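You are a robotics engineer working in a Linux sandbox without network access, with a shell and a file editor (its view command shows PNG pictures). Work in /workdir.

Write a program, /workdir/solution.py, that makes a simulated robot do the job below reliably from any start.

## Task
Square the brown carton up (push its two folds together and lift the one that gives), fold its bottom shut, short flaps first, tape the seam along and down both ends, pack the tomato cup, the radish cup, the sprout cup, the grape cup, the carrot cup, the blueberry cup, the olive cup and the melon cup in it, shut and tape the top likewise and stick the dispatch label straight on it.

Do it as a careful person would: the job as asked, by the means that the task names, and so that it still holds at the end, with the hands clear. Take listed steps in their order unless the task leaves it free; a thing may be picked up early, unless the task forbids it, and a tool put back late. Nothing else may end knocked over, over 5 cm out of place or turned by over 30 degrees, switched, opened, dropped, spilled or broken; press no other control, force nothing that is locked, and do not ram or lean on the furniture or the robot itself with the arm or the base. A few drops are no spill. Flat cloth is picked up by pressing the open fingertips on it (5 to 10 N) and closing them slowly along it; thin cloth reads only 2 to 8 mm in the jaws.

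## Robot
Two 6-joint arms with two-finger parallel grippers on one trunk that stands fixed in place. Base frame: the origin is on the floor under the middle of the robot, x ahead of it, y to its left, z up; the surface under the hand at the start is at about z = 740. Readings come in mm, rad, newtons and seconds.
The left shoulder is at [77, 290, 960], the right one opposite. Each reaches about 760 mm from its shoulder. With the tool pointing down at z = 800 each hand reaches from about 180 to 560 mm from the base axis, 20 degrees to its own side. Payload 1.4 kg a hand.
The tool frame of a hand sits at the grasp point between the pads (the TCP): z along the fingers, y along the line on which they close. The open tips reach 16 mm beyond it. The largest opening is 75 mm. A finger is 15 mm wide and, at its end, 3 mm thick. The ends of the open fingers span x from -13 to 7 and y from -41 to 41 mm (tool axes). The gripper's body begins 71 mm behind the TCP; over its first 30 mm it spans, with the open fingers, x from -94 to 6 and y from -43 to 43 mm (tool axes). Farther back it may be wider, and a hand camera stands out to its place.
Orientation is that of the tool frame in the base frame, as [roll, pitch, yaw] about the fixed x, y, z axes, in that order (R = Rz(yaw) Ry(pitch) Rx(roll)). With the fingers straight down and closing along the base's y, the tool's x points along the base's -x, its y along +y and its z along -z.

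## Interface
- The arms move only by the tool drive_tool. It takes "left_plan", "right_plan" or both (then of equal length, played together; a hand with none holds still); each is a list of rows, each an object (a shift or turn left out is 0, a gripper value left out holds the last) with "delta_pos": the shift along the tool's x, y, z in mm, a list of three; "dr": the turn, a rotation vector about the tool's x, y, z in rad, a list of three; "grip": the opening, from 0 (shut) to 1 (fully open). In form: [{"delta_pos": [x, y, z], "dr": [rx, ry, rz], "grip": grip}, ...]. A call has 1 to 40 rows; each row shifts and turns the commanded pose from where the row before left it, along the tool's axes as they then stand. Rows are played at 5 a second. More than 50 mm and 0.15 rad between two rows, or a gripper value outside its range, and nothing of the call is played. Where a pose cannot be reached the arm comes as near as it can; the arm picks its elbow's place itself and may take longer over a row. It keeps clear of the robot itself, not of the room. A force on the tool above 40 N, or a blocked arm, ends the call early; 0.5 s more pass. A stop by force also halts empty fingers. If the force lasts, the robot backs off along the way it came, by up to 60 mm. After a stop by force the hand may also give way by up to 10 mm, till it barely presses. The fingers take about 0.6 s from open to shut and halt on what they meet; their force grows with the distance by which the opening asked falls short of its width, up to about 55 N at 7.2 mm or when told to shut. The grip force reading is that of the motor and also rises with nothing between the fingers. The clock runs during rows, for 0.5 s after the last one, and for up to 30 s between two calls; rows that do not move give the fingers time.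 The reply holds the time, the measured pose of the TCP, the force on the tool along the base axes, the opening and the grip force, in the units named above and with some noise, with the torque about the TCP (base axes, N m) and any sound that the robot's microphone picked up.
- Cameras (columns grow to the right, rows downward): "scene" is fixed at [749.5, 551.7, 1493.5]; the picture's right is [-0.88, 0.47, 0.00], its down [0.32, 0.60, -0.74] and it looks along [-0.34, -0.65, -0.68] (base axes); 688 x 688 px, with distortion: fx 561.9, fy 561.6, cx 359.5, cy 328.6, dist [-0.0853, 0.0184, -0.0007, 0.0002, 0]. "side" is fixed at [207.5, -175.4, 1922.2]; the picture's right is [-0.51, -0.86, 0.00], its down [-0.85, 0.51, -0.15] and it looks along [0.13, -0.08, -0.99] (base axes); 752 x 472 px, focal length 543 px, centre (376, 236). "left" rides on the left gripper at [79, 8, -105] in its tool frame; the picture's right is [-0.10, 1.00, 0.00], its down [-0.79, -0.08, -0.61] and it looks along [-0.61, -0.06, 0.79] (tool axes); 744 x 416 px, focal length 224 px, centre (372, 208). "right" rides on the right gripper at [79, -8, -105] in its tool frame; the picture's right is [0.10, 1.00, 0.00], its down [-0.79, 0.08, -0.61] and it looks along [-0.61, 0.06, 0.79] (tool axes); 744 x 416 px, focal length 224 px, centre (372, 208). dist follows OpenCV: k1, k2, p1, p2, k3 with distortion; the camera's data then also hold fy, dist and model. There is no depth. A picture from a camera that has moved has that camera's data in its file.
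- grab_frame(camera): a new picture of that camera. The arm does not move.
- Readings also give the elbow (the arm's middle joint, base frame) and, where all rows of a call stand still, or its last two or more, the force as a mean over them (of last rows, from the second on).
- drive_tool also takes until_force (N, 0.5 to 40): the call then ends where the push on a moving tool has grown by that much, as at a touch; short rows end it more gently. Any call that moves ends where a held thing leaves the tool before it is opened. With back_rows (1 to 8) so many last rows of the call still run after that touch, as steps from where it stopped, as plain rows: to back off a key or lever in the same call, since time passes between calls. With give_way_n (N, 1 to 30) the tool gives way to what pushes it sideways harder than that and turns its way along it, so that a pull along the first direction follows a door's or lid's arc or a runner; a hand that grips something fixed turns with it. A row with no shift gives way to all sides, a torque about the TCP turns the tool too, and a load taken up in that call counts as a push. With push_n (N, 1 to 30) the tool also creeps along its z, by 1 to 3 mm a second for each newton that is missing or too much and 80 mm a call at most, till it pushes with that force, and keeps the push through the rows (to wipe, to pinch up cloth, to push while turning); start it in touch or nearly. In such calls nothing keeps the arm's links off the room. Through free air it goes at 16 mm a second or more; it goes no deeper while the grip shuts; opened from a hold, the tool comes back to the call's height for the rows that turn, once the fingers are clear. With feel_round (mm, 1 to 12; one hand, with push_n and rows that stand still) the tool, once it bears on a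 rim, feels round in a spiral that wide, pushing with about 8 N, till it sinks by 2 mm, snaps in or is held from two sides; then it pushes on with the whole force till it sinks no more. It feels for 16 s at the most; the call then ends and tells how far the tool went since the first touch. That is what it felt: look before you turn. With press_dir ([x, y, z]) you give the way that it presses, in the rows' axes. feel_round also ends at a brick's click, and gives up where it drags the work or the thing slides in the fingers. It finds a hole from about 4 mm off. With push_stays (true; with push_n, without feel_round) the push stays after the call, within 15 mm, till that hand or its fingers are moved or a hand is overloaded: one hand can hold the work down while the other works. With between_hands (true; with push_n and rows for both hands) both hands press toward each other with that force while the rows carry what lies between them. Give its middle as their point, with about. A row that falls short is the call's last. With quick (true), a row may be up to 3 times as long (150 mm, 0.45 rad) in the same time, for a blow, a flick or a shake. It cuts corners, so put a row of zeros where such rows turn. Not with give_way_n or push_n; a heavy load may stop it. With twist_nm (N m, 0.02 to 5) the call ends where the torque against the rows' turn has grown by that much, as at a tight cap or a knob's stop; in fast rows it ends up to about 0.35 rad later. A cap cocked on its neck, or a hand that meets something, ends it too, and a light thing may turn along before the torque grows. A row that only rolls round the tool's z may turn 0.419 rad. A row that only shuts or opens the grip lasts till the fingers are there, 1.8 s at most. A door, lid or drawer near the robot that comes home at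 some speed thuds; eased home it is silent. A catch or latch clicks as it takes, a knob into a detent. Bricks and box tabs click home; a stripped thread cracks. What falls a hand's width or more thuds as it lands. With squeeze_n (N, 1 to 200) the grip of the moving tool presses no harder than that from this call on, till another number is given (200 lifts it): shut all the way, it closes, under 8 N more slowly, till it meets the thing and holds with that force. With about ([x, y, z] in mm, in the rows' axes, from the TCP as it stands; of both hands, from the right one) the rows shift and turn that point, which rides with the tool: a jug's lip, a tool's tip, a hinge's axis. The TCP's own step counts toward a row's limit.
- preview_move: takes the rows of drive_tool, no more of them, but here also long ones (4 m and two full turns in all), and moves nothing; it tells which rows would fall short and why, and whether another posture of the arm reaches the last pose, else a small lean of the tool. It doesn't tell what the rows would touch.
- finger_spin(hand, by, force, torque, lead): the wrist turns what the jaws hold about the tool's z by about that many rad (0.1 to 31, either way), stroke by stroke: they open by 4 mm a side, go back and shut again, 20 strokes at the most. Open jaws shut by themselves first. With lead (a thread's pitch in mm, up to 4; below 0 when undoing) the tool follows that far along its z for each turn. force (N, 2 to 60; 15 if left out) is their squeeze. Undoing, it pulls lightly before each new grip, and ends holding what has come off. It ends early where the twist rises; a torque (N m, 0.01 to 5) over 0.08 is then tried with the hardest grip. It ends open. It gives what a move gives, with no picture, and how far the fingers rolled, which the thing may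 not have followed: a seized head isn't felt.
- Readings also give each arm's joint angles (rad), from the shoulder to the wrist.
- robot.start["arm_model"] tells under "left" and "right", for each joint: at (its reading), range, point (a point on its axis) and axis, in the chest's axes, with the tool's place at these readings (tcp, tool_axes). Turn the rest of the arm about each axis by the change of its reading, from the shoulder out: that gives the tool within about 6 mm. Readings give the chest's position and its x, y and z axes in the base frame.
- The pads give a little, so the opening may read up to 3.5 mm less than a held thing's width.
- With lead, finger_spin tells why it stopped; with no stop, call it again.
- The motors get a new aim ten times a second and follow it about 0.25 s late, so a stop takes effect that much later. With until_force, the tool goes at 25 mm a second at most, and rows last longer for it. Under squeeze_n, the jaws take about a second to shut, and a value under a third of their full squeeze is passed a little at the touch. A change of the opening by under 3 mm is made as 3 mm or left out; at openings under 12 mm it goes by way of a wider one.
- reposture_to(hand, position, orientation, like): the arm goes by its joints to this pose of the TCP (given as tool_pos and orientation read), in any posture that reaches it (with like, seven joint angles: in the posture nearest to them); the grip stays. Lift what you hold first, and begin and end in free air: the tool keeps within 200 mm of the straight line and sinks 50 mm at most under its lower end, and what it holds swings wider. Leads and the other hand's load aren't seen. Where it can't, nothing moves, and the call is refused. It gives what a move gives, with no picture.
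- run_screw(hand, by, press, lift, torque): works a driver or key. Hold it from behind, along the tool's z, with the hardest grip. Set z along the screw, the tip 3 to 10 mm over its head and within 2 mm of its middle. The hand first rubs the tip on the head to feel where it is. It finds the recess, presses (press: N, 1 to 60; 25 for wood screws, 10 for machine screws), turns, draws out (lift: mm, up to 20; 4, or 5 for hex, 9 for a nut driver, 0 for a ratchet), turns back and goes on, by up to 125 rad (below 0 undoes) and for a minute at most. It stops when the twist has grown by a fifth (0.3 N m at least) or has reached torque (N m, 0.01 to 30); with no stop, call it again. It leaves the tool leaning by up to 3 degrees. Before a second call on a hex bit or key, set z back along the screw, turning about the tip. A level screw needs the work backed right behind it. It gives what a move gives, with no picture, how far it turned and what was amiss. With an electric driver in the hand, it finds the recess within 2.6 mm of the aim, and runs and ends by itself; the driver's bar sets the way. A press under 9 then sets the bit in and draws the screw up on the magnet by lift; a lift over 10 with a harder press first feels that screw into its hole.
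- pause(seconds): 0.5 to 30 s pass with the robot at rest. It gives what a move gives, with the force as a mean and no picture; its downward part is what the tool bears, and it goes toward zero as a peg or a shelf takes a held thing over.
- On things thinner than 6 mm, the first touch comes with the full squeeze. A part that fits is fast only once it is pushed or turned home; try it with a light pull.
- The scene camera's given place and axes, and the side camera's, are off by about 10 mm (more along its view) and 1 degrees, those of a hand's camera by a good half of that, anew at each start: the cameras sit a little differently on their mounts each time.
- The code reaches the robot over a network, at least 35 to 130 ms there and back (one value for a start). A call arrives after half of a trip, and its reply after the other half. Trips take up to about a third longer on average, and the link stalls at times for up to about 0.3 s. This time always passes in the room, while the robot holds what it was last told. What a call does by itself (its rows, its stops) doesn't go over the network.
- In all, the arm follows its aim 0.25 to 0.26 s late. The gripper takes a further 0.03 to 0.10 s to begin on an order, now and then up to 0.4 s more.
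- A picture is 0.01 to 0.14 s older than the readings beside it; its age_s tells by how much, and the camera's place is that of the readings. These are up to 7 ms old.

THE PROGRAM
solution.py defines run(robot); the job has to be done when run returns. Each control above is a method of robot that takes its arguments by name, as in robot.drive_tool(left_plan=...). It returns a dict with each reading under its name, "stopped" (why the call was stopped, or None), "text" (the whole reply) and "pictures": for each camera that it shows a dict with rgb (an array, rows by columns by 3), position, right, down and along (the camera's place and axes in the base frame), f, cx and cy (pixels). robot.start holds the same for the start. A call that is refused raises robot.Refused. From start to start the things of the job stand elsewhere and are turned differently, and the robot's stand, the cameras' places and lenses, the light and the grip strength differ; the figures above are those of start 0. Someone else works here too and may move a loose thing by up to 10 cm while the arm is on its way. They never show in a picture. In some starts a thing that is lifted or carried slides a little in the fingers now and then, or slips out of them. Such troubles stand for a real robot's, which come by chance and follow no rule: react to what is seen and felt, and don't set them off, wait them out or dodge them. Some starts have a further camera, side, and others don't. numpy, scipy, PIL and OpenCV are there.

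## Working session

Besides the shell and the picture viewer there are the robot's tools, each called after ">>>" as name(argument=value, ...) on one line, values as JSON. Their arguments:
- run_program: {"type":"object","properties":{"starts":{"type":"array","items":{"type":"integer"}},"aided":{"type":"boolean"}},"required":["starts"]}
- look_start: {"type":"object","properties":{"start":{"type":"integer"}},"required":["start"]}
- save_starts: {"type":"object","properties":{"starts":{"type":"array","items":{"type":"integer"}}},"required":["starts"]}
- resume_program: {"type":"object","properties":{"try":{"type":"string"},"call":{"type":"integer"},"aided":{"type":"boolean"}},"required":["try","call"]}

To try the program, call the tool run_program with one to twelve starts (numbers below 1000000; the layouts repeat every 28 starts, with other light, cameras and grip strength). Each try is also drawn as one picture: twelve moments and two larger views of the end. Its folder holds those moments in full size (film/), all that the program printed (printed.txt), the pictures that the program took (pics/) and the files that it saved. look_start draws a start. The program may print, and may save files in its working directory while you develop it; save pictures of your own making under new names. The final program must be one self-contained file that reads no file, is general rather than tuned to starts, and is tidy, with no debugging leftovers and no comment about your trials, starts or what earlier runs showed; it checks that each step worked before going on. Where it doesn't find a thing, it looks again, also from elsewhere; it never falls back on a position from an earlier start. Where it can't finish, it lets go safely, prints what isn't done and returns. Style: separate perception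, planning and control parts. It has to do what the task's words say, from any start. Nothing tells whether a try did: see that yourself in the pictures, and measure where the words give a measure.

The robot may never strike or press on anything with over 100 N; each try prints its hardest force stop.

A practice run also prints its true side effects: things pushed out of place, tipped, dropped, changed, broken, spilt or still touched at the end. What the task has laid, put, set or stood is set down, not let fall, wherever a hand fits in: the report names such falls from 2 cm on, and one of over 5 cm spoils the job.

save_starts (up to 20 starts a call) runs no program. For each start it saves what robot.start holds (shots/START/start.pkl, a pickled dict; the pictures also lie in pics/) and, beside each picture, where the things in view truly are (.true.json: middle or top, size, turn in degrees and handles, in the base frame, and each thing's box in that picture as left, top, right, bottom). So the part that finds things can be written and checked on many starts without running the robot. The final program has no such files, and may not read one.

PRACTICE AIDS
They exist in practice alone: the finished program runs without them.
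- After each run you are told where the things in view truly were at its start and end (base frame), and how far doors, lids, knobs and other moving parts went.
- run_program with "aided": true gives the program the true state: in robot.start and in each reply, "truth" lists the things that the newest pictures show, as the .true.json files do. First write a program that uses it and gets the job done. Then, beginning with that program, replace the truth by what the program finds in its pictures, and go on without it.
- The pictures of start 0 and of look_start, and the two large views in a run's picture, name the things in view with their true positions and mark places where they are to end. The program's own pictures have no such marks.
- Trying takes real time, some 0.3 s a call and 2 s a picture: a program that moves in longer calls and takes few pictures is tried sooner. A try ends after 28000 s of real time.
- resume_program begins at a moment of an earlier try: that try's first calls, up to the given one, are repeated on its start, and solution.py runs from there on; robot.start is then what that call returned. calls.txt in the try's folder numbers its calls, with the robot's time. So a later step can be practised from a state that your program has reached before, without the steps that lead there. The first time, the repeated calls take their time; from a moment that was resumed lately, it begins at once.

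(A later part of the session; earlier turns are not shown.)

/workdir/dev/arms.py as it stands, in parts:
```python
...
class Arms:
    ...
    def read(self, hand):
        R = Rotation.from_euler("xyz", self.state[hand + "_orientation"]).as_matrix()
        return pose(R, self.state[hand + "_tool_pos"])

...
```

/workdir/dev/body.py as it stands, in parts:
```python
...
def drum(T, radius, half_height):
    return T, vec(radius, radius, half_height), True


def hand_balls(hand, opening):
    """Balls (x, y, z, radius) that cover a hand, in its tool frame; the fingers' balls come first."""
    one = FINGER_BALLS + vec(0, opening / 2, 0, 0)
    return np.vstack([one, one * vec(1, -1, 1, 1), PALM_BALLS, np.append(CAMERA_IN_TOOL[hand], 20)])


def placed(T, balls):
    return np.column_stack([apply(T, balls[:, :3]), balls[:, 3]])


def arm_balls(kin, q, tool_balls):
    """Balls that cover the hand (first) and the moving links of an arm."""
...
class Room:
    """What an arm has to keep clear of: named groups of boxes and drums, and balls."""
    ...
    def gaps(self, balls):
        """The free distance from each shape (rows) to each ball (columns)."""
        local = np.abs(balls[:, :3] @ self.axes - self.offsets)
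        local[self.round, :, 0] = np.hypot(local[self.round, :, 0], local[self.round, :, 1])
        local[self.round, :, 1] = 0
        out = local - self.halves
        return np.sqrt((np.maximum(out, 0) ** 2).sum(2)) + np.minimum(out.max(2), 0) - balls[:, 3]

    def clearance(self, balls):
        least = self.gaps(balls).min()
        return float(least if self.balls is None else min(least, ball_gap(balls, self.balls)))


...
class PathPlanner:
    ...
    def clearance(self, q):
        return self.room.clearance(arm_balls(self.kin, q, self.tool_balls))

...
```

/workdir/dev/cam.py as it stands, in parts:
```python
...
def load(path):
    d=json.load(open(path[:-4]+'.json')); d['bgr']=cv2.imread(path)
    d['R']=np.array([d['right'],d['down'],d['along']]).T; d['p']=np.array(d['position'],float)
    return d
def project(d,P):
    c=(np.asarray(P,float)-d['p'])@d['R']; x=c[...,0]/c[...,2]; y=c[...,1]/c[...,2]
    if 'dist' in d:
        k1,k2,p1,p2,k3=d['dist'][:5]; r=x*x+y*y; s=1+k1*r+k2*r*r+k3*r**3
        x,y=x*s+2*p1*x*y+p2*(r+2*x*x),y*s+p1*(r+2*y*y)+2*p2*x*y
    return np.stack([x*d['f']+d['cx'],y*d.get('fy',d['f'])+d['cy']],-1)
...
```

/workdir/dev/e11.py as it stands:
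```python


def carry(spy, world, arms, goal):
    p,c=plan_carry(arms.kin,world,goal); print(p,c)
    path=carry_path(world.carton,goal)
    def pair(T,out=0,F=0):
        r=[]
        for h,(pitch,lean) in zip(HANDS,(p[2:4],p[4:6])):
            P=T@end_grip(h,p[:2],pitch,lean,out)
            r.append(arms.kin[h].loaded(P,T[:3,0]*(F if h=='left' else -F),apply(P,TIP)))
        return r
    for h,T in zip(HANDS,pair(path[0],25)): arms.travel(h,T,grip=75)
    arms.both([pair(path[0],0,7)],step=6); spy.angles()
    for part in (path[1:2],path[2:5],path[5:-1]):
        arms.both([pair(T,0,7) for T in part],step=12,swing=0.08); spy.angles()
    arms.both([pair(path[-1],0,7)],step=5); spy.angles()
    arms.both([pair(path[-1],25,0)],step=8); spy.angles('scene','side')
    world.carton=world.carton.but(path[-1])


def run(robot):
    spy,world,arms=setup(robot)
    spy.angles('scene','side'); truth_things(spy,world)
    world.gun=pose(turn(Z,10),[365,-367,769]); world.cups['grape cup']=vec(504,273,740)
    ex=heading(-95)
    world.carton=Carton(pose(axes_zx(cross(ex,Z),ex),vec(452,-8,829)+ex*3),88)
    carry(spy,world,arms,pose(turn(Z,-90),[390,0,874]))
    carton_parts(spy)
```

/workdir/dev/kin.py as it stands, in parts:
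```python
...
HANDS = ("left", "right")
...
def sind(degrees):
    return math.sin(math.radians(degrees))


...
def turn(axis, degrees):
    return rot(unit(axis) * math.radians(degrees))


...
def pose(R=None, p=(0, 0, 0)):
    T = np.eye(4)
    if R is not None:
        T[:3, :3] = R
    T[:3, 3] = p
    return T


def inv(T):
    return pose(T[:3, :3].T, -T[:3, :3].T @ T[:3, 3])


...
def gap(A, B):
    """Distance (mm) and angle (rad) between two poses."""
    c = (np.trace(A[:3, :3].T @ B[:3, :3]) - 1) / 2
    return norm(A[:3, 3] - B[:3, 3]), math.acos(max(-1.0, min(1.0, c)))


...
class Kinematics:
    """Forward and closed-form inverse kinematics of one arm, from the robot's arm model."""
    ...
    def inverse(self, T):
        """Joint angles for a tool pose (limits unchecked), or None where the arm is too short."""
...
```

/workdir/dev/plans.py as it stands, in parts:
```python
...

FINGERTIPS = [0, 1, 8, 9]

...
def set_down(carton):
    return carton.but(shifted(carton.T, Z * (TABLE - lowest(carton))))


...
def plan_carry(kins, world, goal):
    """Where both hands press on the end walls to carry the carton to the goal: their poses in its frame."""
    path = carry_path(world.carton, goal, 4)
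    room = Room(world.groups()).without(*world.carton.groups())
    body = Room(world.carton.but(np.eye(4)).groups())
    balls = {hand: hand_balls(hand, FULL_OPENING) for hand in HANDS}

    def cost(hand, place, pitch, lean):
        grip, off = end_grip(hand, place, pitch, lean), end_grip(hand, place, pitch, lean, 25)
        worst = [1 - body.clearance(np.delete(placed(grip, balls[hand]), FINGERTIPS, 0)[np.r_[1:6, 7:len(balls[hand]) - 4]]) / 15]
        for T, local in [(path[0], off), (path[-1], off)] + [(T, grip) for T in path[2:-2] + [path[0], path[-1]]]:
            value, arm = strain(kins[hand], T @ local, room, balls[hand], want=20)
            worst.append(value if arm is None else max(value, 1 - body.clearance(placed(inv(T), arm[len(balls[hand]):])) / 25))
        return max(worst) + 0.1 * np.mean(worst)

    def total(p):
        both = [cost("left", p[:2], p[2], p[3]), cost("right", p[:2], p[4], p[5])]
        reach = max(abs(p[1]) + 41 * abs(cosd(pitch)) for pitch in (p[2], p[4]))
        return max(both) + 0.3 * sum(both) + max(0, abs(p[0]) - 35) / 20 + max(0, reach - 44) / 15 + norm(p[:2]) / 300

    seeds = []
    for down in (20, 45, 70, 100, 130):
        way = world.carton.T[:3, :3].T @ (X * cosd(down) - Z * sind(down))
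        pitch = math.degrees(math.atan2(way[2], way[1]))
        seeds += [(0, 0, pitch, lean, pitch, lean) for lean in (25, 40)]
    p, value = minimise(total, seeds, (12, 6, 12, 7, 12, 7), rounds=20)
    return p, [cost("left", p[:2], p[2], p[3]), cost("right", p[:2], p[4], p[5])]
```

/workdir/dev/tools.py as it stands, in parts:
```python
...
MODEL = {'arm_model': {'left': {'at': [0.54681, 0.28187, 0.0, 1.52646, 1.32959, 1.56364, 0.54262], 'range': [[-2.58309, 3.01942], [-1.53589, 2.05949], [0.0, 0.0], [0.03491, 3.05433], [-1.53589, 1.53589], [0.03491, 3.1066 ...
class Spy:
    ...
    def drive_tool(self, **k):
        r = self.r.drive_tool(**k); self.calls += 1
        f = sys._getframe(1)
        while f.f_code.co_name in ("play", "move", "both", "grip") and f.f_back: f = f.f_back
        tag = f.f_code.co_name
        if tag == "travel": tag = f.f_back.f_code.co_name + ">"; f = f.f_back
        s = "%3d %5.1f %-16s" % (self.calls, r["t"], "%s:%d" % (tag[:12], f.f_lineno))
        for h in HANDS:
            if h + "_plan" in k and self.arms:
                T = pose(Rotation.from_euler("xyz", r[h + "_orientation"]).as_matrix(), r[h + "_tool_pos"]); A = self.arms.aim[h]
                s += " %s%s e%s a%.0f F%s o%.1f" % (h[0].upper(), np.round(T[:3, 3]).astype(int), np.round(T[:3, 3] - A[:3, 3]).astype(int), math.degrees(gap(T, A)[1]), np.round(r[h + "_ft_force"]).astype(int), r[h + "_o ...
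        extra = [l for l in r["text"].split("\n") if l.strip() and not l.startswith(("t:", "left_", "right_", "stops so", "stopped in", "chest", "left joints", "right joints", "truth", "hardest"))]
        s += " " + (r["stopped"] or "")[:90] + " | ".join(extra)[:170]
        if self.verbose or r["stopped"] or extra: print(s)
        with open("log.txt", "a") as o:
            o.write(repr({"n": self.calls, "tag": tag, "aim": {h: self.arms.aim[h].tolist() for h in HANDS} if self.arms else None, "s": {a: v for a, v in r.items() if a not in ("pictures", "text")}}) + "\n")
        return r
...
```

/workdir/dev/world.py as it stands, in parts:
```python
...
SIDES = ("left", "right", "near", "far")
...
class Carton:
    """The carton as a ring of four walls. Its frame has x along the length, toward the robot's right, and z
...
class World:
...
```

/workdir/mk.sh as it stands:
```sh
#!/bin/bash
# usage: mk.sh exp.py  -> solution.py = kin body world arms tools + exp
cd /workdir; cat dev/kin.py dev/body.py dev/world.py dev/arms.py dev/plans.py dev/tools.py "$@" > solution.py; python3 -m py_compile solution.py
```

>>> resume_program(try="028_start11", call=51, aided=true)

```text
start 11: the program ran to its end; ended at 85 s after 18 calls; force stops 1, the hardest at 40 N; side effects: none; picture: runs/029_start11/film.png
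truly, at the start (base frame, mm): brown carton middle [435.0, 65.0, 742.0], turned -90.0 degrees; tomato cup middle [408.0, 251.0, 770.0], turned 72.0 degrees; brown carton inside top [393.0, 65.0, 828.0], turned -90.0 degrees; radish cup middle [323.0, -532.0, 770.0], turned 174.0 degrees; sprout cup middle [404.0, 373.0, 770.0], turned 97.0 degrees; grape cup middle [504.0, 273.0, 770.0], turned 157.0 degrees; carrot cup middle [660.0, 352.0, 770.0], turned 110.0 degrees; blueberry cup middle [569.0, 384.0, 770.0], turned 164.0 degrees; olive cup middle [620.0, 210.0, 770.0], turned -94.0 degrees; melon cup middle [778.0, 278.0, 770.0], turned -145.0 degrees; dispatch label middle [510.0, -475.0, 815.0], turned -90.0 degrees; brown carton back bottom flap middle [344.0, -105.0, 752.0], turned to 0.0 degrees (shut 90.0, open 0.0); brown carton front bottom flap middle [344.0, 65.0, 742.0], turned to 0.0 degrees (shut 90.0, open 0.0); brown carton left bottom flap middle [348.0, 105.0, 749.0], turned to 0.0 degrees (shut 90.0, open 0.0); brown carton back wall middle [435.0, -105.0, 752.0], turned to 178.0 degrees (shut 90.0, open 0.0); brown carton left wall middle [435.0, 105.0, 749.0], turned to 2.0 degrees (shut 90.0, open 0.0)
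truly, at the end (base frame, mm): tomato cup middle [364.0, 320.0, 770.0], turned 76.0 degrees; brown carton inside top [353.0, 56.0, 828.0], turned -90.0 degrees; radish cup middle [323.0, -532.0, 770.0], turned 174.0 degrees; sprout cup middle [404.0, 373.0, 770.0], turned 97.0 degrees; grape cup middle [512.0, 207.0, 770.0], turned 152.0 degrees; carrot cup middle [660.0, 352.0, 770.0], turned 110.0 degrees; blueberry cup middle [569.0, 384.0, 770.0], turned 164.0 degrees; olive cup middle [620.0, 210.0, 770.0], turned -94.0 degrees; melon cup middle [778.0, 278.0, 770.0], turned -145.0 degrees; dispatch label middle [510.0, -475.0, 815.0], turned -90.0 degrees; brown carton left wall middle [396.0, 152.0, 824.0], turned to 68.6 degrees (shut 90.0, open 0.0); brown carton right wall middle [395.0, -102.0, 822.0], turned to 68.6 degrees (shut 90.0, open 0.0); brown carton left bottom flap middle [308.0, 152.0, 824.0], turned to 0.0 degrees (shut 90.0, open 0.0); brown carton right bottom flap middle [307.0, -101.0, 822.0], turned to 0.9 degrees (shut 90.0, open 0.0); brown carton left top flap middle [483.0, 150.0, 823.0], turned to 1.2 degrees (shut 90.0, open 0.0); brown carton right top flap middle [482.0, -102.0, 822.0], turned to 0.1 degrees (shut 90.0, open 0.0)
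truly, parts that move: brown carton back bottom flap turns from 90 (shut) to 0 (open) degrees: 0 at the start, 0 to 0 on the way, 0 at the end; brown carton front bottom flap turns from 90 (shut) to 0 (open) degrees: 0 at the start, 0 to 0.5 on the way, 0.5 at the end; brown carton left bottom flap turns from 90 (shut) to 0 (open) degrees: 0 at the start, 0 to 0 on the way, 0 at the end; brown carton back wall turns from 90 (shut) to 0 (open) degrees: 178 at the start, 95 to 178 on the way, 108.6 at the end; brown carton left wall turns from 90 (shut) to 0 (open) degrees: 2 at the start, 2 to 99.3 on the way, 68.6 at the end; brown carton right wall turns from 90 (shut) to 0 (open) degrees: 84.2 at the start, 60.7 to 99.3 on the way, 68.6 at the end; brown carton right bottom flap turns from 90 (shut) to 0 (open) degrees: -0 at the start, -0 to 1 on the way, 0.9 at the end; brown carton right top flap turns from 90 (shut) to 0 (open) degrees: -0 at the start, -0 to 0.1 on the way, 0.1 at the end
       rw=87 rbf=0 rtf=0 lw=87 ([452.0, -8.0, 742.0], -95.0, 0)
[ -21.9    7.9 -117.3   44.  -121.2   41.5] [np.float64(0.2812985712095795), np.float64(0.3934310511054006)]
  3  66.0 carry>:743       L[465 157 855] e[19  4 42] a21 F[-5  5 29] o72.7 
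  4  70.9 carry>:743       R[ 419 -178  823] e[ 0 -5  9] a5 F[ 1  0 -2] o74.5 stopped in row 19 (right hand): the force on the tool passed its limit at 40 N (the readin
  5  71.7 carry>:743       R[ 419 -172  822] e[0 0 9] a2 F[-9 -3 19] o74.0 
  6  73.6 carry:744        L[462 128 864] e[28  7 48] a27 F[0 6 8] o74.5 R[ 422 -146  821] e[ 8 -5  4] a3 F[-4 -6  9] o74.2 
       lw=70 rw=70 ltf=1 rbf=0 lbf=0 ([453.0, 7.0, 762.0], -95.0, 10)
  8  74.7 carry:746        L[450 125 867] e[15  4 31] a22 F[ 2  2 -5] o75.1 R[ 417 -143  833] e[ 3 -3 -5] a2 F[ 1 -1 -1] o74.5 
       lw=65 rw=65 ltf=1 rbf=0 lbf=0 ([443.0, 5.0, 773.0], -91.0, 14)
 10  77.9 carry:746        L[379 125 942] e[-19  -2  14] a22 F[ 1  1 -2] o75.1 R[ 390 -139  927] e[ 2 -2 -5] a2 F[-4  0  0] o74.5 
       rw=60 rbf=1 lw=60 rtf=0 lbf=0 ([404.0, 44.0, 766.0], -88.0, 11)
 12  81.0 carry:746        L[362 128 933] e[-14  -3  12] a22 F[-4  0  1] o75.1 R[ 379 -133  920] e[2 0 1] a1 F[-6  0  2] o74.5 
       rw=74 lw=74 rbf=0 bw=105 lbf=0 ([395.0, 56.0, 742.0], -90.0, 0)
 14  82.6 carry:747        L[371 124 926] e[-5 -7 26] a23 F[-2 -2  7] o74.9 R[ 377 -134  899] e[ 0 -1 -1] a1 F[ 0 -2  4] o74.7 
       rw=71 rbf=0 lw=71 bw=108 lbf=0 ([395.0, 56.0, 742.0], -90.0, 0)
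 16  84.3 carry:748        L[370 163 906] e[-4 -1 12] a21 F[2 0 0] o75.1 R[ 376 -163  893] e[1 1 0] a0 F[0 1 2] o74.5 
       lw=68 rw=68 lbf=0 rbf=0 ltf=1 ([395.0, 56.0, 742.0], -90.0, 0)
     {'centre': [395.0, 56.0, 742.0], 'yaw': -90.0, 'tilt': 0}
     inside {'top': [353.0, 56.0, 828.0], 'yaw': -90.0}
     left wall {'centre': [396.0, 152.0, 824.0], 'now': 68.6}
     right wall {'centre': [395.0, -102.0, 822.0], 'now': 68.6}
     left bottom flap {'centre': [308.0, 152.0, 824.0], 'now': 0.0}
     right bottom flap {'centre': [307.0, -101.0, 822.0], 'now': 0.9}
     left top flap {'centre': [483.0, 150.0, 823.0], 'now': 1.2}
```

```bash
cd /workdir; cat > tmp/lg.py <<'E'
import sys,glob,os
for f in 'kin body world arms plans tools'.split(): exec(open(f'dev/{f}.py').read())
run=sys.argv[1]; run=sorted(glob.glob('runs/*'),key=os.path.getmtime)[-1] if run=='last' else glob.glob(f'runs/{int(run):03d}_*')[0]
h=sys.argv[2]; K=Kinematics(MODEL,h); np.set_printoptions(precision=2)
want=[int(a) for a in sys.argv[3:]]
for l in open(run+'/log.txt'):
    d=eval(l,{'array':np.array,'np':np})
    if want and d['n'] not in want: continue
    q=np.array(d['s'][h+'_joint angles'])[K.USED]; a=K.inverse(np.array(d['aim'][h]))
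    print(d['n'],d['tag'],q,a, d['s'][h+'_moment'])
E
python3 tmp/lg.py last left; python3 mont.py last scene 4 0.45 1:5 150,130,560,540
```

```text
3 carry> [-0.04  0.8   2.36 -1.34  0.66  1.4 ] [-0.03  0.83  2.36 -1.08  0.67  1.48] [2.87, -0.12, 0.92]
4 carry> [-0.04  0.8   2.36 -1.41  0.65  1.37] [-0.03  0.83  2.36 -1.08  0.67  1.48] [0.59, -0.06, -0.02]
5 carry> [-0.04  0.8   2.36 -1.4   0.65  1.37] [-0.03  0.83  2.36 -1.08  0.67  1.48] [0.52, -0.11, 0.0]
6 carry [ 0.04  0.8   2.36 -1.43  0.71  1.38] [ 0.06  0.84  2.37 -1.15  0.68  1.54] [0.79, -0.01, -0.01]
8 carry [ 0.05  0.73  2.42 -1.33  0.71  1.38] [ 0.06  0.75  2.4  -1.08  0.68  1.54] [0.18, -0.15, 0.03]
10 carry [0.08 0.07 2.39 0.05 0.78 1.51] [0.05 0.29 2.14 0.4  0.7  1.58] [0.05, -0.04, -0.07]
12 carry [0.07 0.29 2.02 0.87 0.77 1.64] [0.04 0.58 1.75 1.25 0.7  1.61] [0.01, -0.13, -0.02]
14 carry [0.07 0.36 2.01 0.81 0.7  1.62] [0.04 0.62 1.77 1.19 0.7  1.61] [-0.02, -0.21, -0.01]
16 carry [-0.02  0.38  1.99  0.91  0.84  1.54] [-0.04  0.64  1.75  1.26  0.79  1.52] [-0.08, -0.01, 0.01]
runs/029_start11 4 (184, 736, 3)
```

View /workdir/runs/029_start11/film.png

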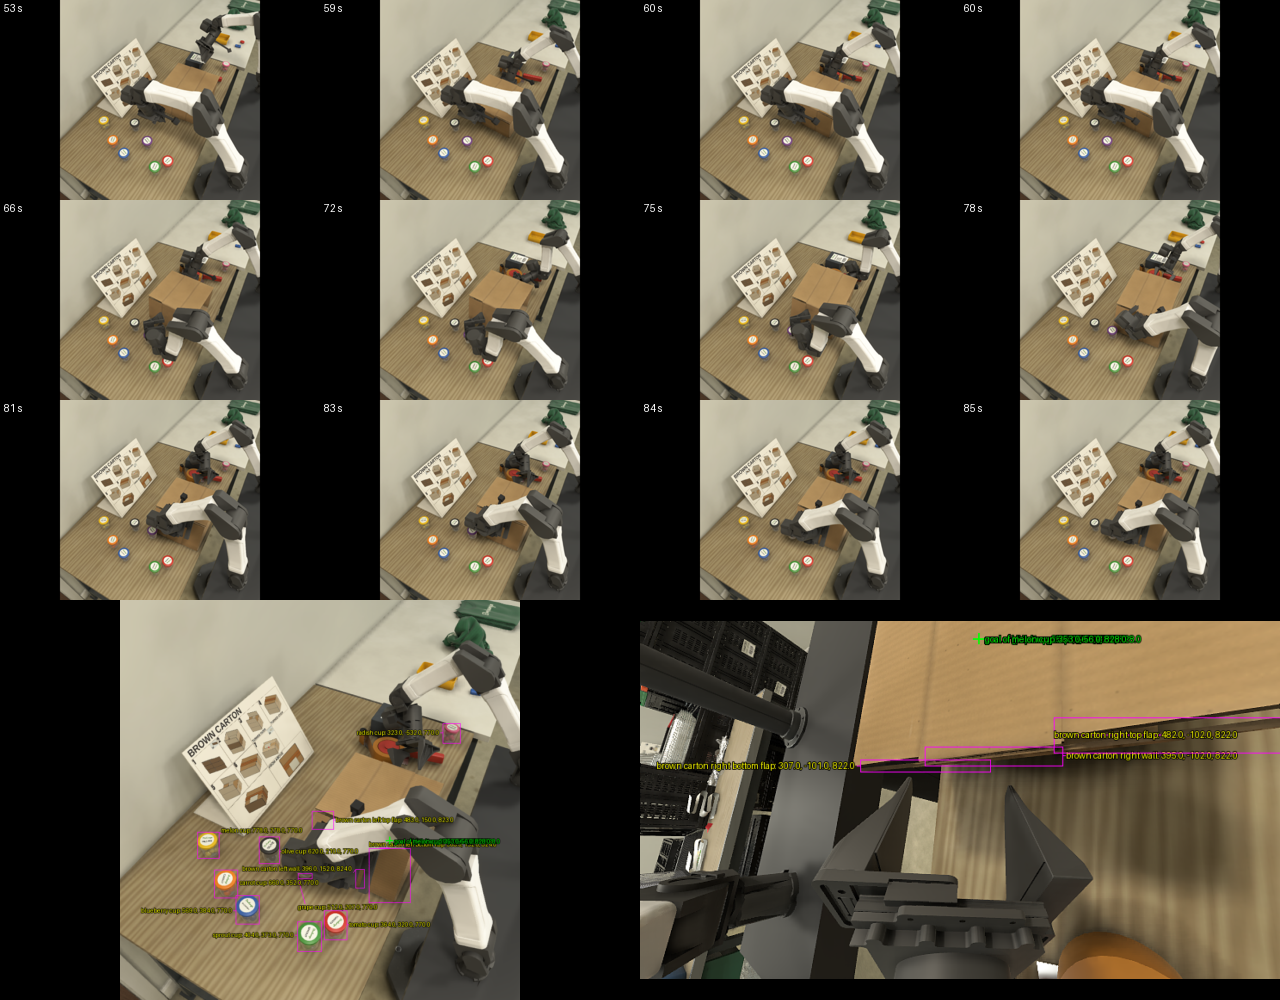

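```bash
cd /workdir; grep -n " L p" runs/025_start11/printed.txt | cut -c1-330; grep -n " L p" runs/024_start11/printed.txt | tail -3| cut -c1-250; python3 tmp/lg.py 25 left | tail -9 | head -4; head -3 runs/025_start11/calls.txt; ls runs/025_start11
```

```text
9: 41.3            L p[434 225 957] e[ 0.8 -0.7  1.8] a0.3 F[-8  0 -1] o0.0  
11: 40.3            L p[433 225 955] e[ 0.3 -0.6  0.1] a0.6 F[ 0  0 -3] o0.0  
1 3.2 s drive_tool
2 5.1 s drive_tool
3 6.8 s drive_tool
calls.txt
film
film.png
log.txt
pics
printed.txt
solution.pyTraceback (most recent call last):
  File "/workdir/tmp/lg.py", line 10, in <module>
    print(d['n'],d['tag'],q,a, d['s'][h+'_moment'])
          ~^^^^^
KeyError: 'n'
```

```bash
cd /workdir; python3 - <<'E'
import numpy as np
np.set_printoptions(precision=2,suppress=True)
for run in ('025_start11','028_start11'):
  L=[eval(l,{'array':np.array}) for l in open(f'runs/{run}/log.txt')]
  for d in L[-3:]+L[:1]:
    print(run,d['tag'],np.array(d['aim']['left'])[:3,3],np.array(d['aim']['left'])[:3,2],d['s']['left_tool_pos'],d['s']['left_orientation'],d['s']['left_joint angles'],d['s']['stopped'])
E
sed -n 1,14p runs/025_start11/printed.txt | cut -c1-200; grep -c . runs/025_start11/calls.txt; sed -n 17,23p runs/025_start11/calls.txt
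```

```text
025_start11 150 [433.   225.47 955.04] [ 0.   -0.34 -0.94] [434.5, 225.1, 956.7] [-2.787, 0.002, 3.139] [0.042, 0.583, 0.0, 1.201, 1.34, 1.216, 0.044] None
025_start11  [433.   225.47 955.04] [ 0.   -0.34 -0.94] [434.5, 225.1, 956.7] [-2.787, 0.002, 3.139] [0.042, 0.585, 0.0, 1.201, 1.34, 1.216, 0.044] None
025_start11  [433.   225.47 955.04] [ 0.   -0.34 -0.94] [434.6, 225.1, 956.7] [-2.787, 0.002, 3.139] [0.042, 0.585, 0.0, 1.201, 1.34, 1.216, 0.044] None
025_start11  [433.3  36.  763.8] [ 0.   -0.64 -0.77] [433.3, 36.0, 763.8] [-2.444, 0.002, -3.14] [0.361, 0.913, 0.0, 1.583, 0.358, 0.927, 0.459] None
028_start11 run [434.6 224.9 956.8] [ 0.   -0.35 -0.94] [434.6, 225.0, 956.8] [-2.788, 0.002, 3.14] [0.042, 0.585, 0.0, 1.201, 1.34, 1.216, 0.044] None
028_start11 run [434.6 224.9 956.8] [ 0.   -0.35 -0.94] [434.6, 224.9, 956.7] [-2.788, 0.002, 3.14] [0.042, 0.585, 0.0, 1.201, 1.34, 1.216, 0.044] None
028_start11 quarter> [456.75 151.55 834.3 ] [ 0.36 -0.9  -0.25] [477.3, 157.2, 861.0] [-1.735, -0.122, -2.686] [-0.065, 0.817, 0.0, 2.122, -0.944, 0.403, 1.3] None
028_start11 run [434.6 224.9 956.8] [ 0.   -0.35 -0.94] [434.6, 224.9, 956.8] [-2.788, 0.002, 3.14] [0.042, 0.585, 0.0, 1.201, 1.34, 1.216, 0.044] None
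 31.2            R p[ 422 -366  910] e[-5.2  0.5  3.5] a1.9 F[ 4 -4  0] o74.5  
 32.8            R p[ 421 -318  875] e[-6.4 -0.3  4.1] a1.8 F[ 4 -3  0] o74.5  
 34.2 55         R p[ 422 -277  892] e[-4.4 -1.4  5.1] a1.2 F[ 5 -5 -1] o74.5  
 35.5 70         R p[ 421 -247  906] e[-4.6 -1.2  3.8] a1.6 F[ 1 -3 -3] o74.5  
       rwi=73 lwe=73 bwa=107 rbfi=0 ltfe=1 {'centre': [436.0, -94.0, 742.0], 'yaw': -91.0, 'tilt': 0}
 37.0 85         R p[ 421 -204  910] e[-3.4  5.9 15.8] a3.6 F[ 4 -3  5] o75.1  
 38.5 97         R p[ 420 -175  908] e[ 4.1 11.8 22.7] a5.5 F[0 0 8] o75.1  
       lwe=103 rwi=103 rbfi=0 ltfe=1 lbfe=0 {'centre': [436.0, -93.0, 742.0], 'yaw': -91.0, 'tilt': 0}
 41.3            L p[434 225 957] e[ 0.8 -0.7  1.8] a0.3 F[-8  0 -1] o0.0  
       rwi=103 rbfi=0 bwa=76 rtfi=0 bbfa=0 {'centre': [436.0, -93.0, 742.0], 'yaw': -91.0, 'tilt': 0}
 42.9 110        R p[ 420 -143  901] e[ 2.2 11.2 18.1] a4.7 F[2 0 5] o75.1  
       rwi=115 rbfi=0 bwa=64 rtfi=0 bbfa=0 {'centre': [436.0, -93.0, 742.0], 'yaw': -91.0, 'tilt': 0}
 44.5 125        R p[ 420 -109  886] e[-1.4  6.9 14.2] a2.9 F[-2  0  3] o74.7  
       rwi=129 rbfi=0 bwa=50 rtfi=0 bbfa=0 {'centre': [436.0, -93.0, 742.0], 'yaw': -91.0, 'tilt': 0}
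44
17 27.9 s drive_tool
18 28.0 s grab_frame
19 29.6 s drive_tool
20 29.7 s grab_frame
21 29.8 s grab_frame
22 31.2 s drive_tool
23 32.8 s drive_tool
```

```bash
cd /workdir; cat > tmp/t.py <<'E'
for f in 'kin body world arms plans tools'.split(): exec(open(f'dev/{f}.py').read())
K=Kinematics(MODEL,'left')
for run,ns in (('029',(3,4,6,8)),('028',(8,))):
 for l in open(f'runs/{run}_start11/log.txt'):
    d=eval(l,{'array':np.array,'np':np})
    if d['n'] not in ns: continue
    for nm,q in (('meas',np.array(d['s']['left_joint angles'])[K.USED]),('aim',K.inverse(np.array(d['aim']['left'])))):
        b=arm_balls(K,q,hand_balls('left',75))
        s=f"{run} {d['n']} {nm} "
        for c in ((504,273),(512,207),(364,320)):
            g=Room({'c':[drum(pose(None,[*c,770]),28,30)]}).gaps(b)[0]; s+=f" {c}: {g.min():.0f} ball{g.argmin()}"
        k=(b[:,2]-b[:,3]).argmin(); print(s,'lowest',k,b[k])
E
python3 tmp/t.py; python3 mont.py 29 scene 3 1.3 1:4 200,330,440,530
```

```text
029 3 meas  (504, 273): 8 ball7 (512, 207): 16 ball4 (364, 320): 43 ball23 lowest 6 [453.4 225.6 813.5  16. ]
029 3 aim  (504, 273): 15 ball18 (512, 207): 41 ball19 (364, 320): 15 ball22 lowest 7 [435.8 239.5 769.   13. ]
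029 4 meas  (504, 273): 16 ball7 (512, 207): 19 ball4 (364, 320): 50 ball23 lowest 5 [439.3 209.1 822.2  16. ]
029 4 aim  (504, 273): 15 ball18 (512, 207): 41 ball19 (364, 320): 15 ball22 lowest 7 [435.8 239.5 769.   13. ]
029 6 meas  (504, 273): 31 ball7 (512, 207): 16 ball7 (364, 320): 51 ball23 lowest 5 [435.6 181.3 821.7  16. ]
029 6 aim  (504, 273): 30 ball18 (512, 207): 29 ball19 (364, 320): 18 ball23 lowest 7 [428.9 206.3 770.3  13. ]
029 8 meas  (504, 273): 41 ball7 (512, 207): 25 ball7 (364, 320): 59 ball23 lowest 5 [419.4 179.1 826.6  16. ]
029 8 aim  (504, 273): 32 ball18 (512, 207): 34 ball18 (364, 320): 37 ball23 lowest 7 [428.9 206.3 790.3  13. ]
028 8 meas  (504, 273): 4 ball7 (512, 207): 4 ball6 (364, 320): 63 ball23 lowest 6 [476.9 225.5 816.7  16. ]
028 8 aim  (504, 273): -16 ball18 (512, 207): 16 ball7 (364, 320): 34 ball23 lowest 7 [461.4 232.7 780.9  13. ]
runs/029_start11 3 (260, 936, 3)
```

View /workdir/tmp/m.png

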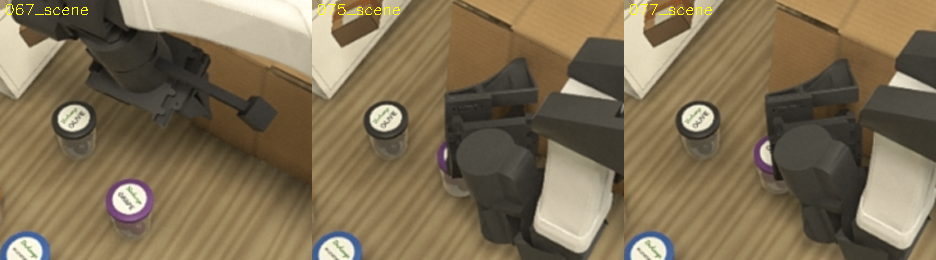

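```bash
cd /workdir; cat > tmp/ov.py <<'E'
import sys,glob,os
for f in 'kin body world arms plans tools cam'.split(): exec(open(f'dev/{f}.py').read())
def overlay(path,states,crop,sc):
    d=load(path); im=d['bgr'][crop[1]:crop[3],crop[0]:crop[2]]
    im=cv2.resize(im,None,fx=sc,fy=sc,interpolation=cv2.INTER_CUBIC); im=(255*(im/255.)**0.6).astype(np.uint8)
    for h,s in states.items():
        K=Kinematics(MODEL,h); b=arm_balls(K,np.array(s[h+'_joint angles'])[K.USED],hand_balls(h,s[h+'_opening']))
        m=np.zeros(im.shape[:2],np.uint8)
        for x in b:
            uv=(project(d,x[:3])-crop[:2])*sc; r=x[3]*d['f']/np.dot(x[:3]-d['p'],d['along'])*sc
            if r>0: cv2.circle(m,tuple(int(v) for v in uv),int(r),1,-1)
        cv2.drawContours(im,cv2.findContours(m,cv2.RETR_LIST,cv2.CHAIN_APPROX_NONE)[0],-1,(0,255,255),1)
    return im
if __name__=='__main__':
    L={d['n']:d['s'] for d in (eval(l,{'array':np.array,'np':np}) for l in open('runs/029_start11/log.txt'))}
    print(sorted(os.listdir('runs/029_start11/pics')))
    fs=sorted(glob.glob('runs/029_start11/pics/*scene.png'))
    a=overlay(fs[2],{'left':L[6]},np.array([290,320,500,530]),2.4)
    b=overlay(fs[-1],{'left':L[16]},np.array([290,320,500,530]),2.4)
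    cv2.imwrite('tmp/m.png',np.hstack([a,b]))
E
python3 tmp/ov.py
```

```text
['066_scene.json', '066_scene.png', '067_scene.json', '067_scene.png', '068_side.json', '068_side.png', '075_scene.json', '075_scene.png', '077_scene.json', '077_scene.png', '079_scene.json', '079_scene.png', '081_scene.json', '081_scene.png', '083_scene.json', '083_scene.png', '085_scene.json', '085_scene.png', '086_side.json', '086_side.png']
```

View /workdir/tmp/m.png

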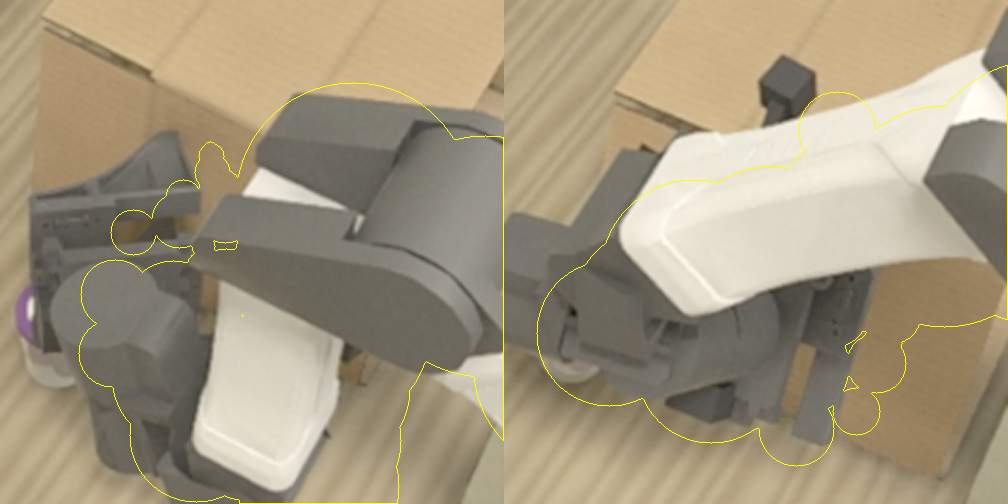

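```bash
cd /workdir
sed -i 's/if a not in ("pictures", "text")}})/if a not in ("pictures",)}})/' dev/tools.py
python3 - <<'E'
s=open('dev/plans.py').read()
s=s.replace('''            worst.append(value if arm is None else max(value, 1 - body.clearance(placed(inv(T), arm[len(balls[hand]):])) / 25))
''','''            if arm is not None:
                value = max(value, 1 - body.clearance(placed(inv(T), arm[len(balls[hand]):])) / 25,
                            1 - ((arm[:, 2] - arm[:, 3])[np.r_[3:8, 11:len(arm)]].min() - FLOOR) / 25)
            worst.append(value)
''').replace('FINGERTIPS =','FLOOR = 800\nFINGERTIPS =')
s=s.replace("for lean in (25, 40)]","for lean in (25, 45, 65)]").replace("max(0, abs(p[0]) - 35) / 20","max(0, max(abs(p[0]) + 41 * abs(sind(pitch)) for pitch in (p[2], p[4])) - 80) / 15")
s=s.replace("seeds += [(0, 0, pitch, lean, pitch, lean)","seeds += [(s, t, pitch, lean, pitch, lean) for s, t in ((0, 0), (35, 0), (-35, 0), (0, 25))")
open('dev/plans.py','w').write(s)
E
cat > tmp/t.py <<'E'
for f in 'kin body world arms plans tools'.split(): exec(open(f'dev/{f}.py').read())
import time
kins={h:Kinematics(MODEL,h) for h in HANDS}
w=World()
up=lambda x,z:pose(turn(Z,-90),[x,0,z])
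shut=dict.fromkeys(SIDES,90.)
for name,d,lower in (('1fw',-90,None),('2fw',90,shut),('2bw',-90,shut)):
 for x0,x1 in ((380,380),(420,380),(420,420),(460,400),(460,460),(380,440)):
  # lying at x0, upright at x1
  if name=='1fw': w.carton=set_down(Carton(up(x0,0)@pose(turn(X,90)))); goal=up(x1,0)
  else: w.carton=set_down(Carton(up(x0,0)@pose(turn(X,d)),lower=shut)); goal=up(x1,0)
  p,c=plan_carry(kins,w,goal); print(name,x0,x1,p,np.round(c,2).tolist())
E
python3 tmp/t.py
```

```text
1fw 380 380 [  42.5   -2.3 -115.5   38.4 -115.1   38.8] [0.39, 0.38]
1fw 420 380 [  40.5   -1.5 -113.9   44.5 -114.2   43.7] [0.34, 0.36]
1fw 420 420 [  38.1    1.6 -110.5   43.8 -111.    44.9] [0.52, 0.54]
1fw 460 400 [  42.     3.5 -109.5   43.5 -109.1   44.2] [0.37, 0.37]
1fw 460 460 [  40.1    1.5 -106.6   37.6 -104.8   40.6] [0.61, 0.6]
1fw 380 440 [  41.6   -5.1 -112.4   31.4 -110.9   30.6] [0.65, 0.68]
2fw 380 380 [  -0.3    4.4 -122.6   77.5 -118.3   67.3] [1.35, 1.38]
2fw 420 380 [  23.6   26.6 -116.5   60.4 -115.9   59. ] [0.58, 0.59]
2fw 420 420 [  23.6   26.6 -116.5   60.4 -115.9   59. ] [0.61, 0.59]
2fw 460 400 [  35.4   28.4 -113.5   61.2 -112.9   61.3] [0.33, 0.32]
2fw 460 460 [  32.1   22.5 -110.2   56.  -110.4   56.4] [0.64, 0.64]
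2fw 380 440 [  17.8    9.2 -114.5   60.4 -114.6   60.5] [1.28, 1.28]
2bw 380 380 [ -9.8  14.3 -44.3  66.5 -45.8  63.2] [1.68, 1.7]
2bw 420 380 [  9.   12.5 -43.7  60.3 -42.4  61. ] [1.97, 1.96]
2bw 420 420 [  9.   12.5 -43.7  60.3 -42.4  61. ] [1.97, 1.96]
2bw 460 400 [-21.6  10.5 -38.8  53.5 -37.4  55.1] [2.49, 2.47]
2bw 460 460 [-21.6  10.5 -38.8  53.5 -37.4  55.1] [2.49, 2.47]
2bw 380 440 [ -9.8  14.3 -44.3  66.5 -45.8  63.2] [1.68, 1.7]
```

```bash
cd /workdir; python3 - <<'E'
s=open('dev/tools.py').read()
s=s.replace('''        if self.verbose or r["stopped"]''','''        if self.arms and any(gap(pose(Rotation.from_euler("xyz", r[h + "_orientation"]).as_matrix(), r[h + "_tool_pos"]), self.arms.aim[h])[1] > 0.2 for h in HANDS) and not getattr(self, "told", 0):
            self.told = 1; s += "\\nTEXT " + " | ".join(l for l in r["text"].split("\\n") if not l.startswith("truth"))[:1500]
        if self.verbose or r["stopped"]''')
open('dev/tools.py','w').write(s)
E
./mk.sh dev/e11.py
```

```text
(no output)
```

>>> resume_program(try="028_start11", call=51, aided=true)

```text
start 11: the program ran to its end; ended at 82 s after 17 calls; force stops 0; side effects: cup carton back is still touched; cup carton does not stay where it was left; picture: runs/030_start11/film.png
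truly, at the start (base frame, mm): brown carton middle [435.0, 65.0, 742.0], turned -90.0 degrees; tomato cup middle [408.0, 251.0, 770.0], turned 72.0 degrees; brown carton inside top [393.0, 65.0, 828.0], turned -90.0 degrees; radish cup middle [323.0, -532.0, 770.0], turned 174.0 degrees; sprout cup middle [404.0, 373.0, 770.0], turned 97.0 degrees; grape cup middle [504.0, 273.0, 770.0], turned 157.0 degrees; carrot cup middle [660.0, 352.0, 770.0], turned 110.0 degrees; blueberry cup middle [569.0, 384.0, 770.0], turned 164.0 degrees; olive cup middle [620.0, 210.0, 770.0], turned -94.0 degrees; melon cup middle [778.0, 278.0, 770.0], turned -145.0 degrees; dispatch label middle [510.0, -475.0, 815.0], turned -90.0 degrees; brown carton back bottom flap middle [344.0, -105.0, 752.0], turned to 0.0 degrees (shut 90.0, open 0.0); brown carton front bottom flap middle [344.0, 65.0, 742.0], turned to 0.0 degrees (shut 90.0, open 0.0); brown carton left bottom flap middle [348.0, 105.0, 749.0], turned to 0.0 degrees (shut 90.0, open 0.0); brown carton back wall middle [435.0, -105.0, 752.0], turned to 178.0 degrees (shut 90.0, open 0.0); brown carton left wall middle [435.0, 105.0, 749.0], turned to 2.0 degrees (shut 90.0, open 0.0)
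truly, at the end (base frame, mm): brown carton middle [459.0, -6.0, 744.0], turned -93.0 degrees; tomato cup middle [364.0, 320.0, 770.0], turned 76.0 degrees; radish cup middle [323.0, -532.0, 770.0], turned 174.0 degrees; sprout cup middle [404.0, 373.0, 770.0], turned 97.0 degrees; grape cup middle [504.0, 285.0, 770.0], turned 155.0 degrees; carrot cup middle [660.0, 352.0, 770.0], turned 110.0 degrees; blueberry cup middle [569.0, 384.0, 770.0], turned 164.0 degrees; olive cup middle [620.0, 210.0, 770.0], turned -94.0 degrees; melon cup middle [778.0, 278.0, 770.0], turned -145.0 degrees; dispatch label middle [510.0, -475.0, 815.0], turned -90.0 degrees; brown carton left wall middle [467.0, 99.0, 828.0], turned to 75.4 degrees (shut 90.0, open 0.0); brown carton left bottom flap middle [380.0, 103.0, 832.0], turned to 0.0 degrees (shut 90.0, open 0.0); brown carton back wall middle [464.0, -49.0, 912.0], turned to 104.6 degrees (shut 90.0, open 0.0); brown carton right wall middle [456.0, -155.0, 827.0], turned to 75.4 degrees (shut 90.0, open 0.0); brown carton back bottom flap middle [373.0, -45.0, 916.0], turned to 0.0 degrees (shut 90.0, open 0.0); brown carton back top flap middle [555.0, -53.0, 908.0], turned to 0.0 degrees (shut 90.0, open 0.0)
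truly, parts that move: brown carton back bottom flap turns from 90 (shut) to 0 (open) degrees: 0 at the start, 0 to 0 on the way, 0 at the end; brown carton front bottom flap turns from 90 (shut) to 0 (open) degrees: 0 at the start, 0 to 0 on the way, 0 at the end; brown carton left bottom flap turns from 90 (shut) to 0 (open) degrees: 0 at the start, 0 to 0 on the way, 0 at the end; brown carton back wall turns from 90 (shut) to 0 (open) degrees: 178 at the start, 92.6 to 178 on the way, 104.6 at the end; brown carton left wall turns from 90 (shut) to 0 (open) degrees: 2 at the start, 2 to 88.5 on the way, 75.4 at the end; brown carton right wall turns from 90 (shut) to 0 (open) degrees: 87.7 at the start, 75.4 to 88.5 on the way, 75.4 at the end; brown carton right bottom flap turns from 90 (shut) to 0 (open) degrees: -0 at the start, -0 to -0 on the way, -0 at the end; brown carton right top flap turns from 90 (shut) to 0 (open) degrees: 0.1 at the start, 0.1 to 0.1 on the way, 0.1 at the end
 F[-1 13  4] o75.1 R[ 435 -154  876] e[ 11 -13  -3] a6 F[ -3 -13   3] o74.5 
       rw=88 lw=88 rbf=0 rtf=0 lbf=0 ltf=1 ([457.0, -8.0, 743.0], -93.0, 1)
  7  71.9 carry:752        L[454 129 895] e[ 7  8 -4] a4 F[ 3 10 -5] o75.1 R[ 435 -154  896] e[ 12 -13  -4] a6 F[  1 -10  -4] o74.5 
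       lw=88 rw=88 ltf=1 rtf=0 rbf=0 lbf=0 ([458.0, -6.0, 742.0], -93.0, 0)
  9  75.0 carry:752        L[448 126 962] e[-1  1 -1] a1 F[-5 -1  0] o75.1 R[ 436 -138  971] e[-2 -1  2] a0 F[-5  2  0] o74.5 
       bw=95 lw=84 rw=84 bbf=0 lbf=0 rbf=0 ([458.0, -6.0, 742.0], -93.0, 0)
 11  78.2 carry:752        L[437 132 909] e[-1  0 -1] a0 F[-2 -1  1] o75.1 R[ 445 -122  953] e[ 7  9 44] a12 F[-1 -1 23] o74.0 
TEXT t: 78.2 | left_tool_pos: [437.1, 132.3, 908.7] | left_orientation: [2.562, -0.813, -1.14] | left_ft_force: [-2.2, -1.4, 0.8] | left_moment: [-0.01, 0.01, 0.02] | left_opening: 75.1 | left_gripper_force: 0.1 | left_joint angles: [0.026, 0.77, 0.0, 1.484, 1.257, 0.665, 1.59] | left_elbow: [264.0, 295.2, 1150.1] | right_tool_pos: [445.4, -122.4, 953.3] | right_orientation: [-2.511, -1.003, 1.073] | right_ft_force: [-1.3, -1.2, 22.8] | right_moment: [-0.93, -0.66, -0.03] | right_opening: 74.0 | right_gripper_force: 0.0 | right_joint angles: [0.026, 0.75, 0.0, 1.449, 1.316, 0.485, 1.511] | right_elbow: [260.0, -295.3, 1153.1] | left joints allow a turn about the tool's z of: [3.84, -0.349] | right joints allow a turn about the tool's z of: [0.349, -3.84] | chest position: [-0.4, -0.2, 960.1] | chest axes: [[1.0, 0.0, 0.0004], [0.0, 1.0, 0.0], [-0.0004, 0.0, 1.0]]
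       lw=85 bw=94 lbf=0 rw=85 bbf=0 ltf=1 ([458.0, -6.0, 742.0], -93.0, 0)
 13  79.8 carry:753        L[436 132 890] e[-2  0  1] a0 F[0 1 1] o75.1 R[ 447 -120  948] e[ 9 12 59] a16 F[-5 -2 31] o73.4 
       lw=87 lbf=0 bw=92 rw=87 ltf=1 bbf=0 ([458.0, -7.0, 743.0], -92.0, 1)
 15  81.8 carry:754        L[437 164 882] e[0 0 0] a0 F[-2 -2  1] o75.1 R[ 451 -151  941] e[13 13 59] a17 F[ 0 -6 29] o73.6 
       lw=75 lbf=0 bw=104 rw=75 bbf=0 btf=0 ([459.0, -6.0, 744.0], -93.0, 3)
     {'centre': [459.0, -6.0, 744.0], 'yaw': -93.0, 'tilt': 3}
     left wall {'centre': [467.0, 99.0, 828.0], 'now': 75.4}
     left bottom flap {'centre': [380.0, 103.0, 832.0], 'now': 0.0}
     back wall {'centre': [464.0, -49.0, 912.0], 'now': 104.6}
     right wall {'centre': [456.0, -155.0, 827.0], 'now': 75.4}
     back bottom flap {'centre': [373.0, -45.0, 916.0], 'now': 0.0}
     back top flap {'centre': [555.0, -53.0, 908.0], 'now': 0.0}
```

```bash
cd /workdir; head -7 runs/030_start11/printed.txt | cut -c1-220; python3 mont.py 30 scene 3 1.25 1:4 250,200,520,520
```

```text
       rw=87 rbf=0 rtf=0 lw=87 lbf=0 ([452.0, -8.0, 742.0], -95.0, 0)
[  42.2   -3.2 -112.4   41.  -113.1   41.4] [np.float64(0.37964048881467993), np.float64(0.36009955728965237)]
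  3  65.1 carry>:749       L[459 155 880] e[2 2 4] a3 F[-2  0  5] o74.7 
  4  68.9 carry>:749       R[ 428 -174  879] e[-1  0  2] a0 F[ 1 -1  4] o74.5 
  5  70.8 carry:750        L[452 128 881] e[5 7 2] a2 F[-1 13  4] o75.1 R[ 435 -154  876] e[ 11 -13  -3] a6 F[ -3 -13   3] o74.5 
       rw=88 lw=88 rbf=0 rtf=0 lbf=0 ltf=1 ([457.0, -8.0, 743.0], -93.0, 1)
  7  71.9 carry:752        L[454 129 895] e[ 7  8 -4] a4 F[ 3 10 -5] o75.1 R[ 435 -154  896] e[ 12 -13  -4] a6 F[  1 -10  -4] o74.5 
runs/030_start11 3 (400, 1014, 3)
```

View /workdir/tmp/m.png

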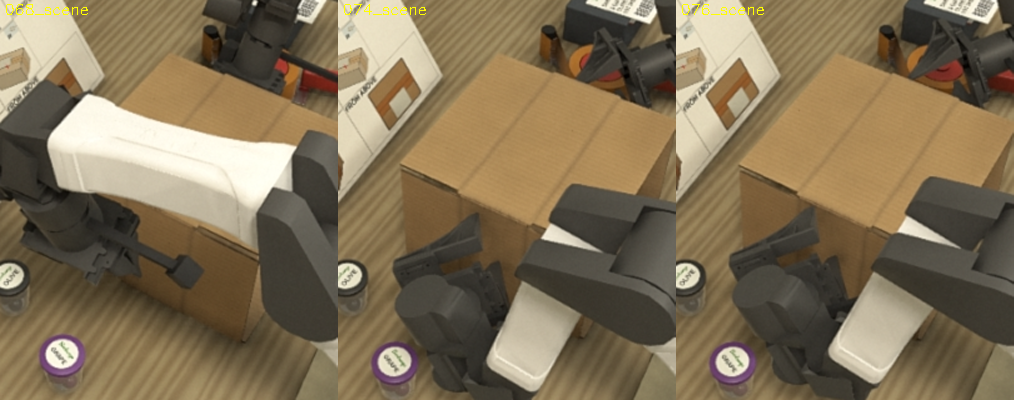

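```bash
cd /workdir; python3 tmp/lg.py 30 right 4 5 7 9; python3 tmp/lg.py 30 left 3 4 5 7 9; python3 mont.py 30 side 2 1.6 0:1 230,100,560,380; cp tmp/m.png tmp/a.png; ls runs/030_start11/film runs/030_start11/pics | tr '\n' ' '
```

```text
4 carry> [-0.07  0.56  2.6  -1.2   0.73  1.58] [-0.07  0.58  2.59 -1.2   0.74  1.58] [-0.05, 0.04, 0.04]
5 carry [ 0.01  0.58  2.6  -1.23  0.85  1.64] [ 0.03  0.59  2.59 -1.24  0.77  1.63] [0.12, 0.03, -0.09]
7 carry [ 0.01  0.48  2.6  -1.14  0.85  1.64] [ 0.03  0.48  2.6  -1.15  0.77  1.63] [0.18, -0.08, -0.24]
9 carry [0.02 0.26 2.   0.45 0.71 1.63] [0.02 0.27 2.   0.44 0.72 1.64] [-0.06, -0.05, -0.05]
3 carry> [-0.04  0.64  2.35 -0.99  0.6   1.46] [-0.04  0.65  2.34 -0.96  0.6   1.49] [0.46, -0.09, 0.16]
4 carry> [-0.04  0.64  2.35 -0.99  0.6   1.46] [-0.04  0.65  2.34 -0.96  0.6   1.49] [0.51, -0.01, 0.06]
5 carry [ 0.03  0.64  2.37 -1.03  0.64  1.54] [ 0.05  0.65  2.36 -1.02  0.62  1.54] [-0.2, 0.06, -0.02]
7 carry [ 0.03  0.56  2.37 -0.94  0.67  1.54] [ 0.05  0.57  2.36 -0.95  0.62  1.54] [-0.26, -0.09, 0.06]
9 carry [0.04 0.38 1.9  0.49 0.66 1.55] [0.04 0.38 1.89 0.48 0.65 1.56] [0.04, -0.06, 0.02]
runs/030_start11 1 (448, 1056, 3)
runs/030_start11/film: 00_60s.png 01_60s.png 02_60s.png 03_69s.png 04_71s.png 05_72s.png 06_72s.png 07_75s.png 08_78s.png 09_80s.png 10_82s.png 11_82s.png  runs/030_start11/pics: 067_scene.json 067_scene.png 068_scene.json 068_scene.png 069_side.json 069_side.png 074_scene.json 074_scene.png 076_scene.json 076_scene.png 078_scene.json 078_scene.png 080_scene.json 080_scene.png 082_scene.json 082_scene.png 084_scene.json 084_scene.png 085_side.json 085_side.png 
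```

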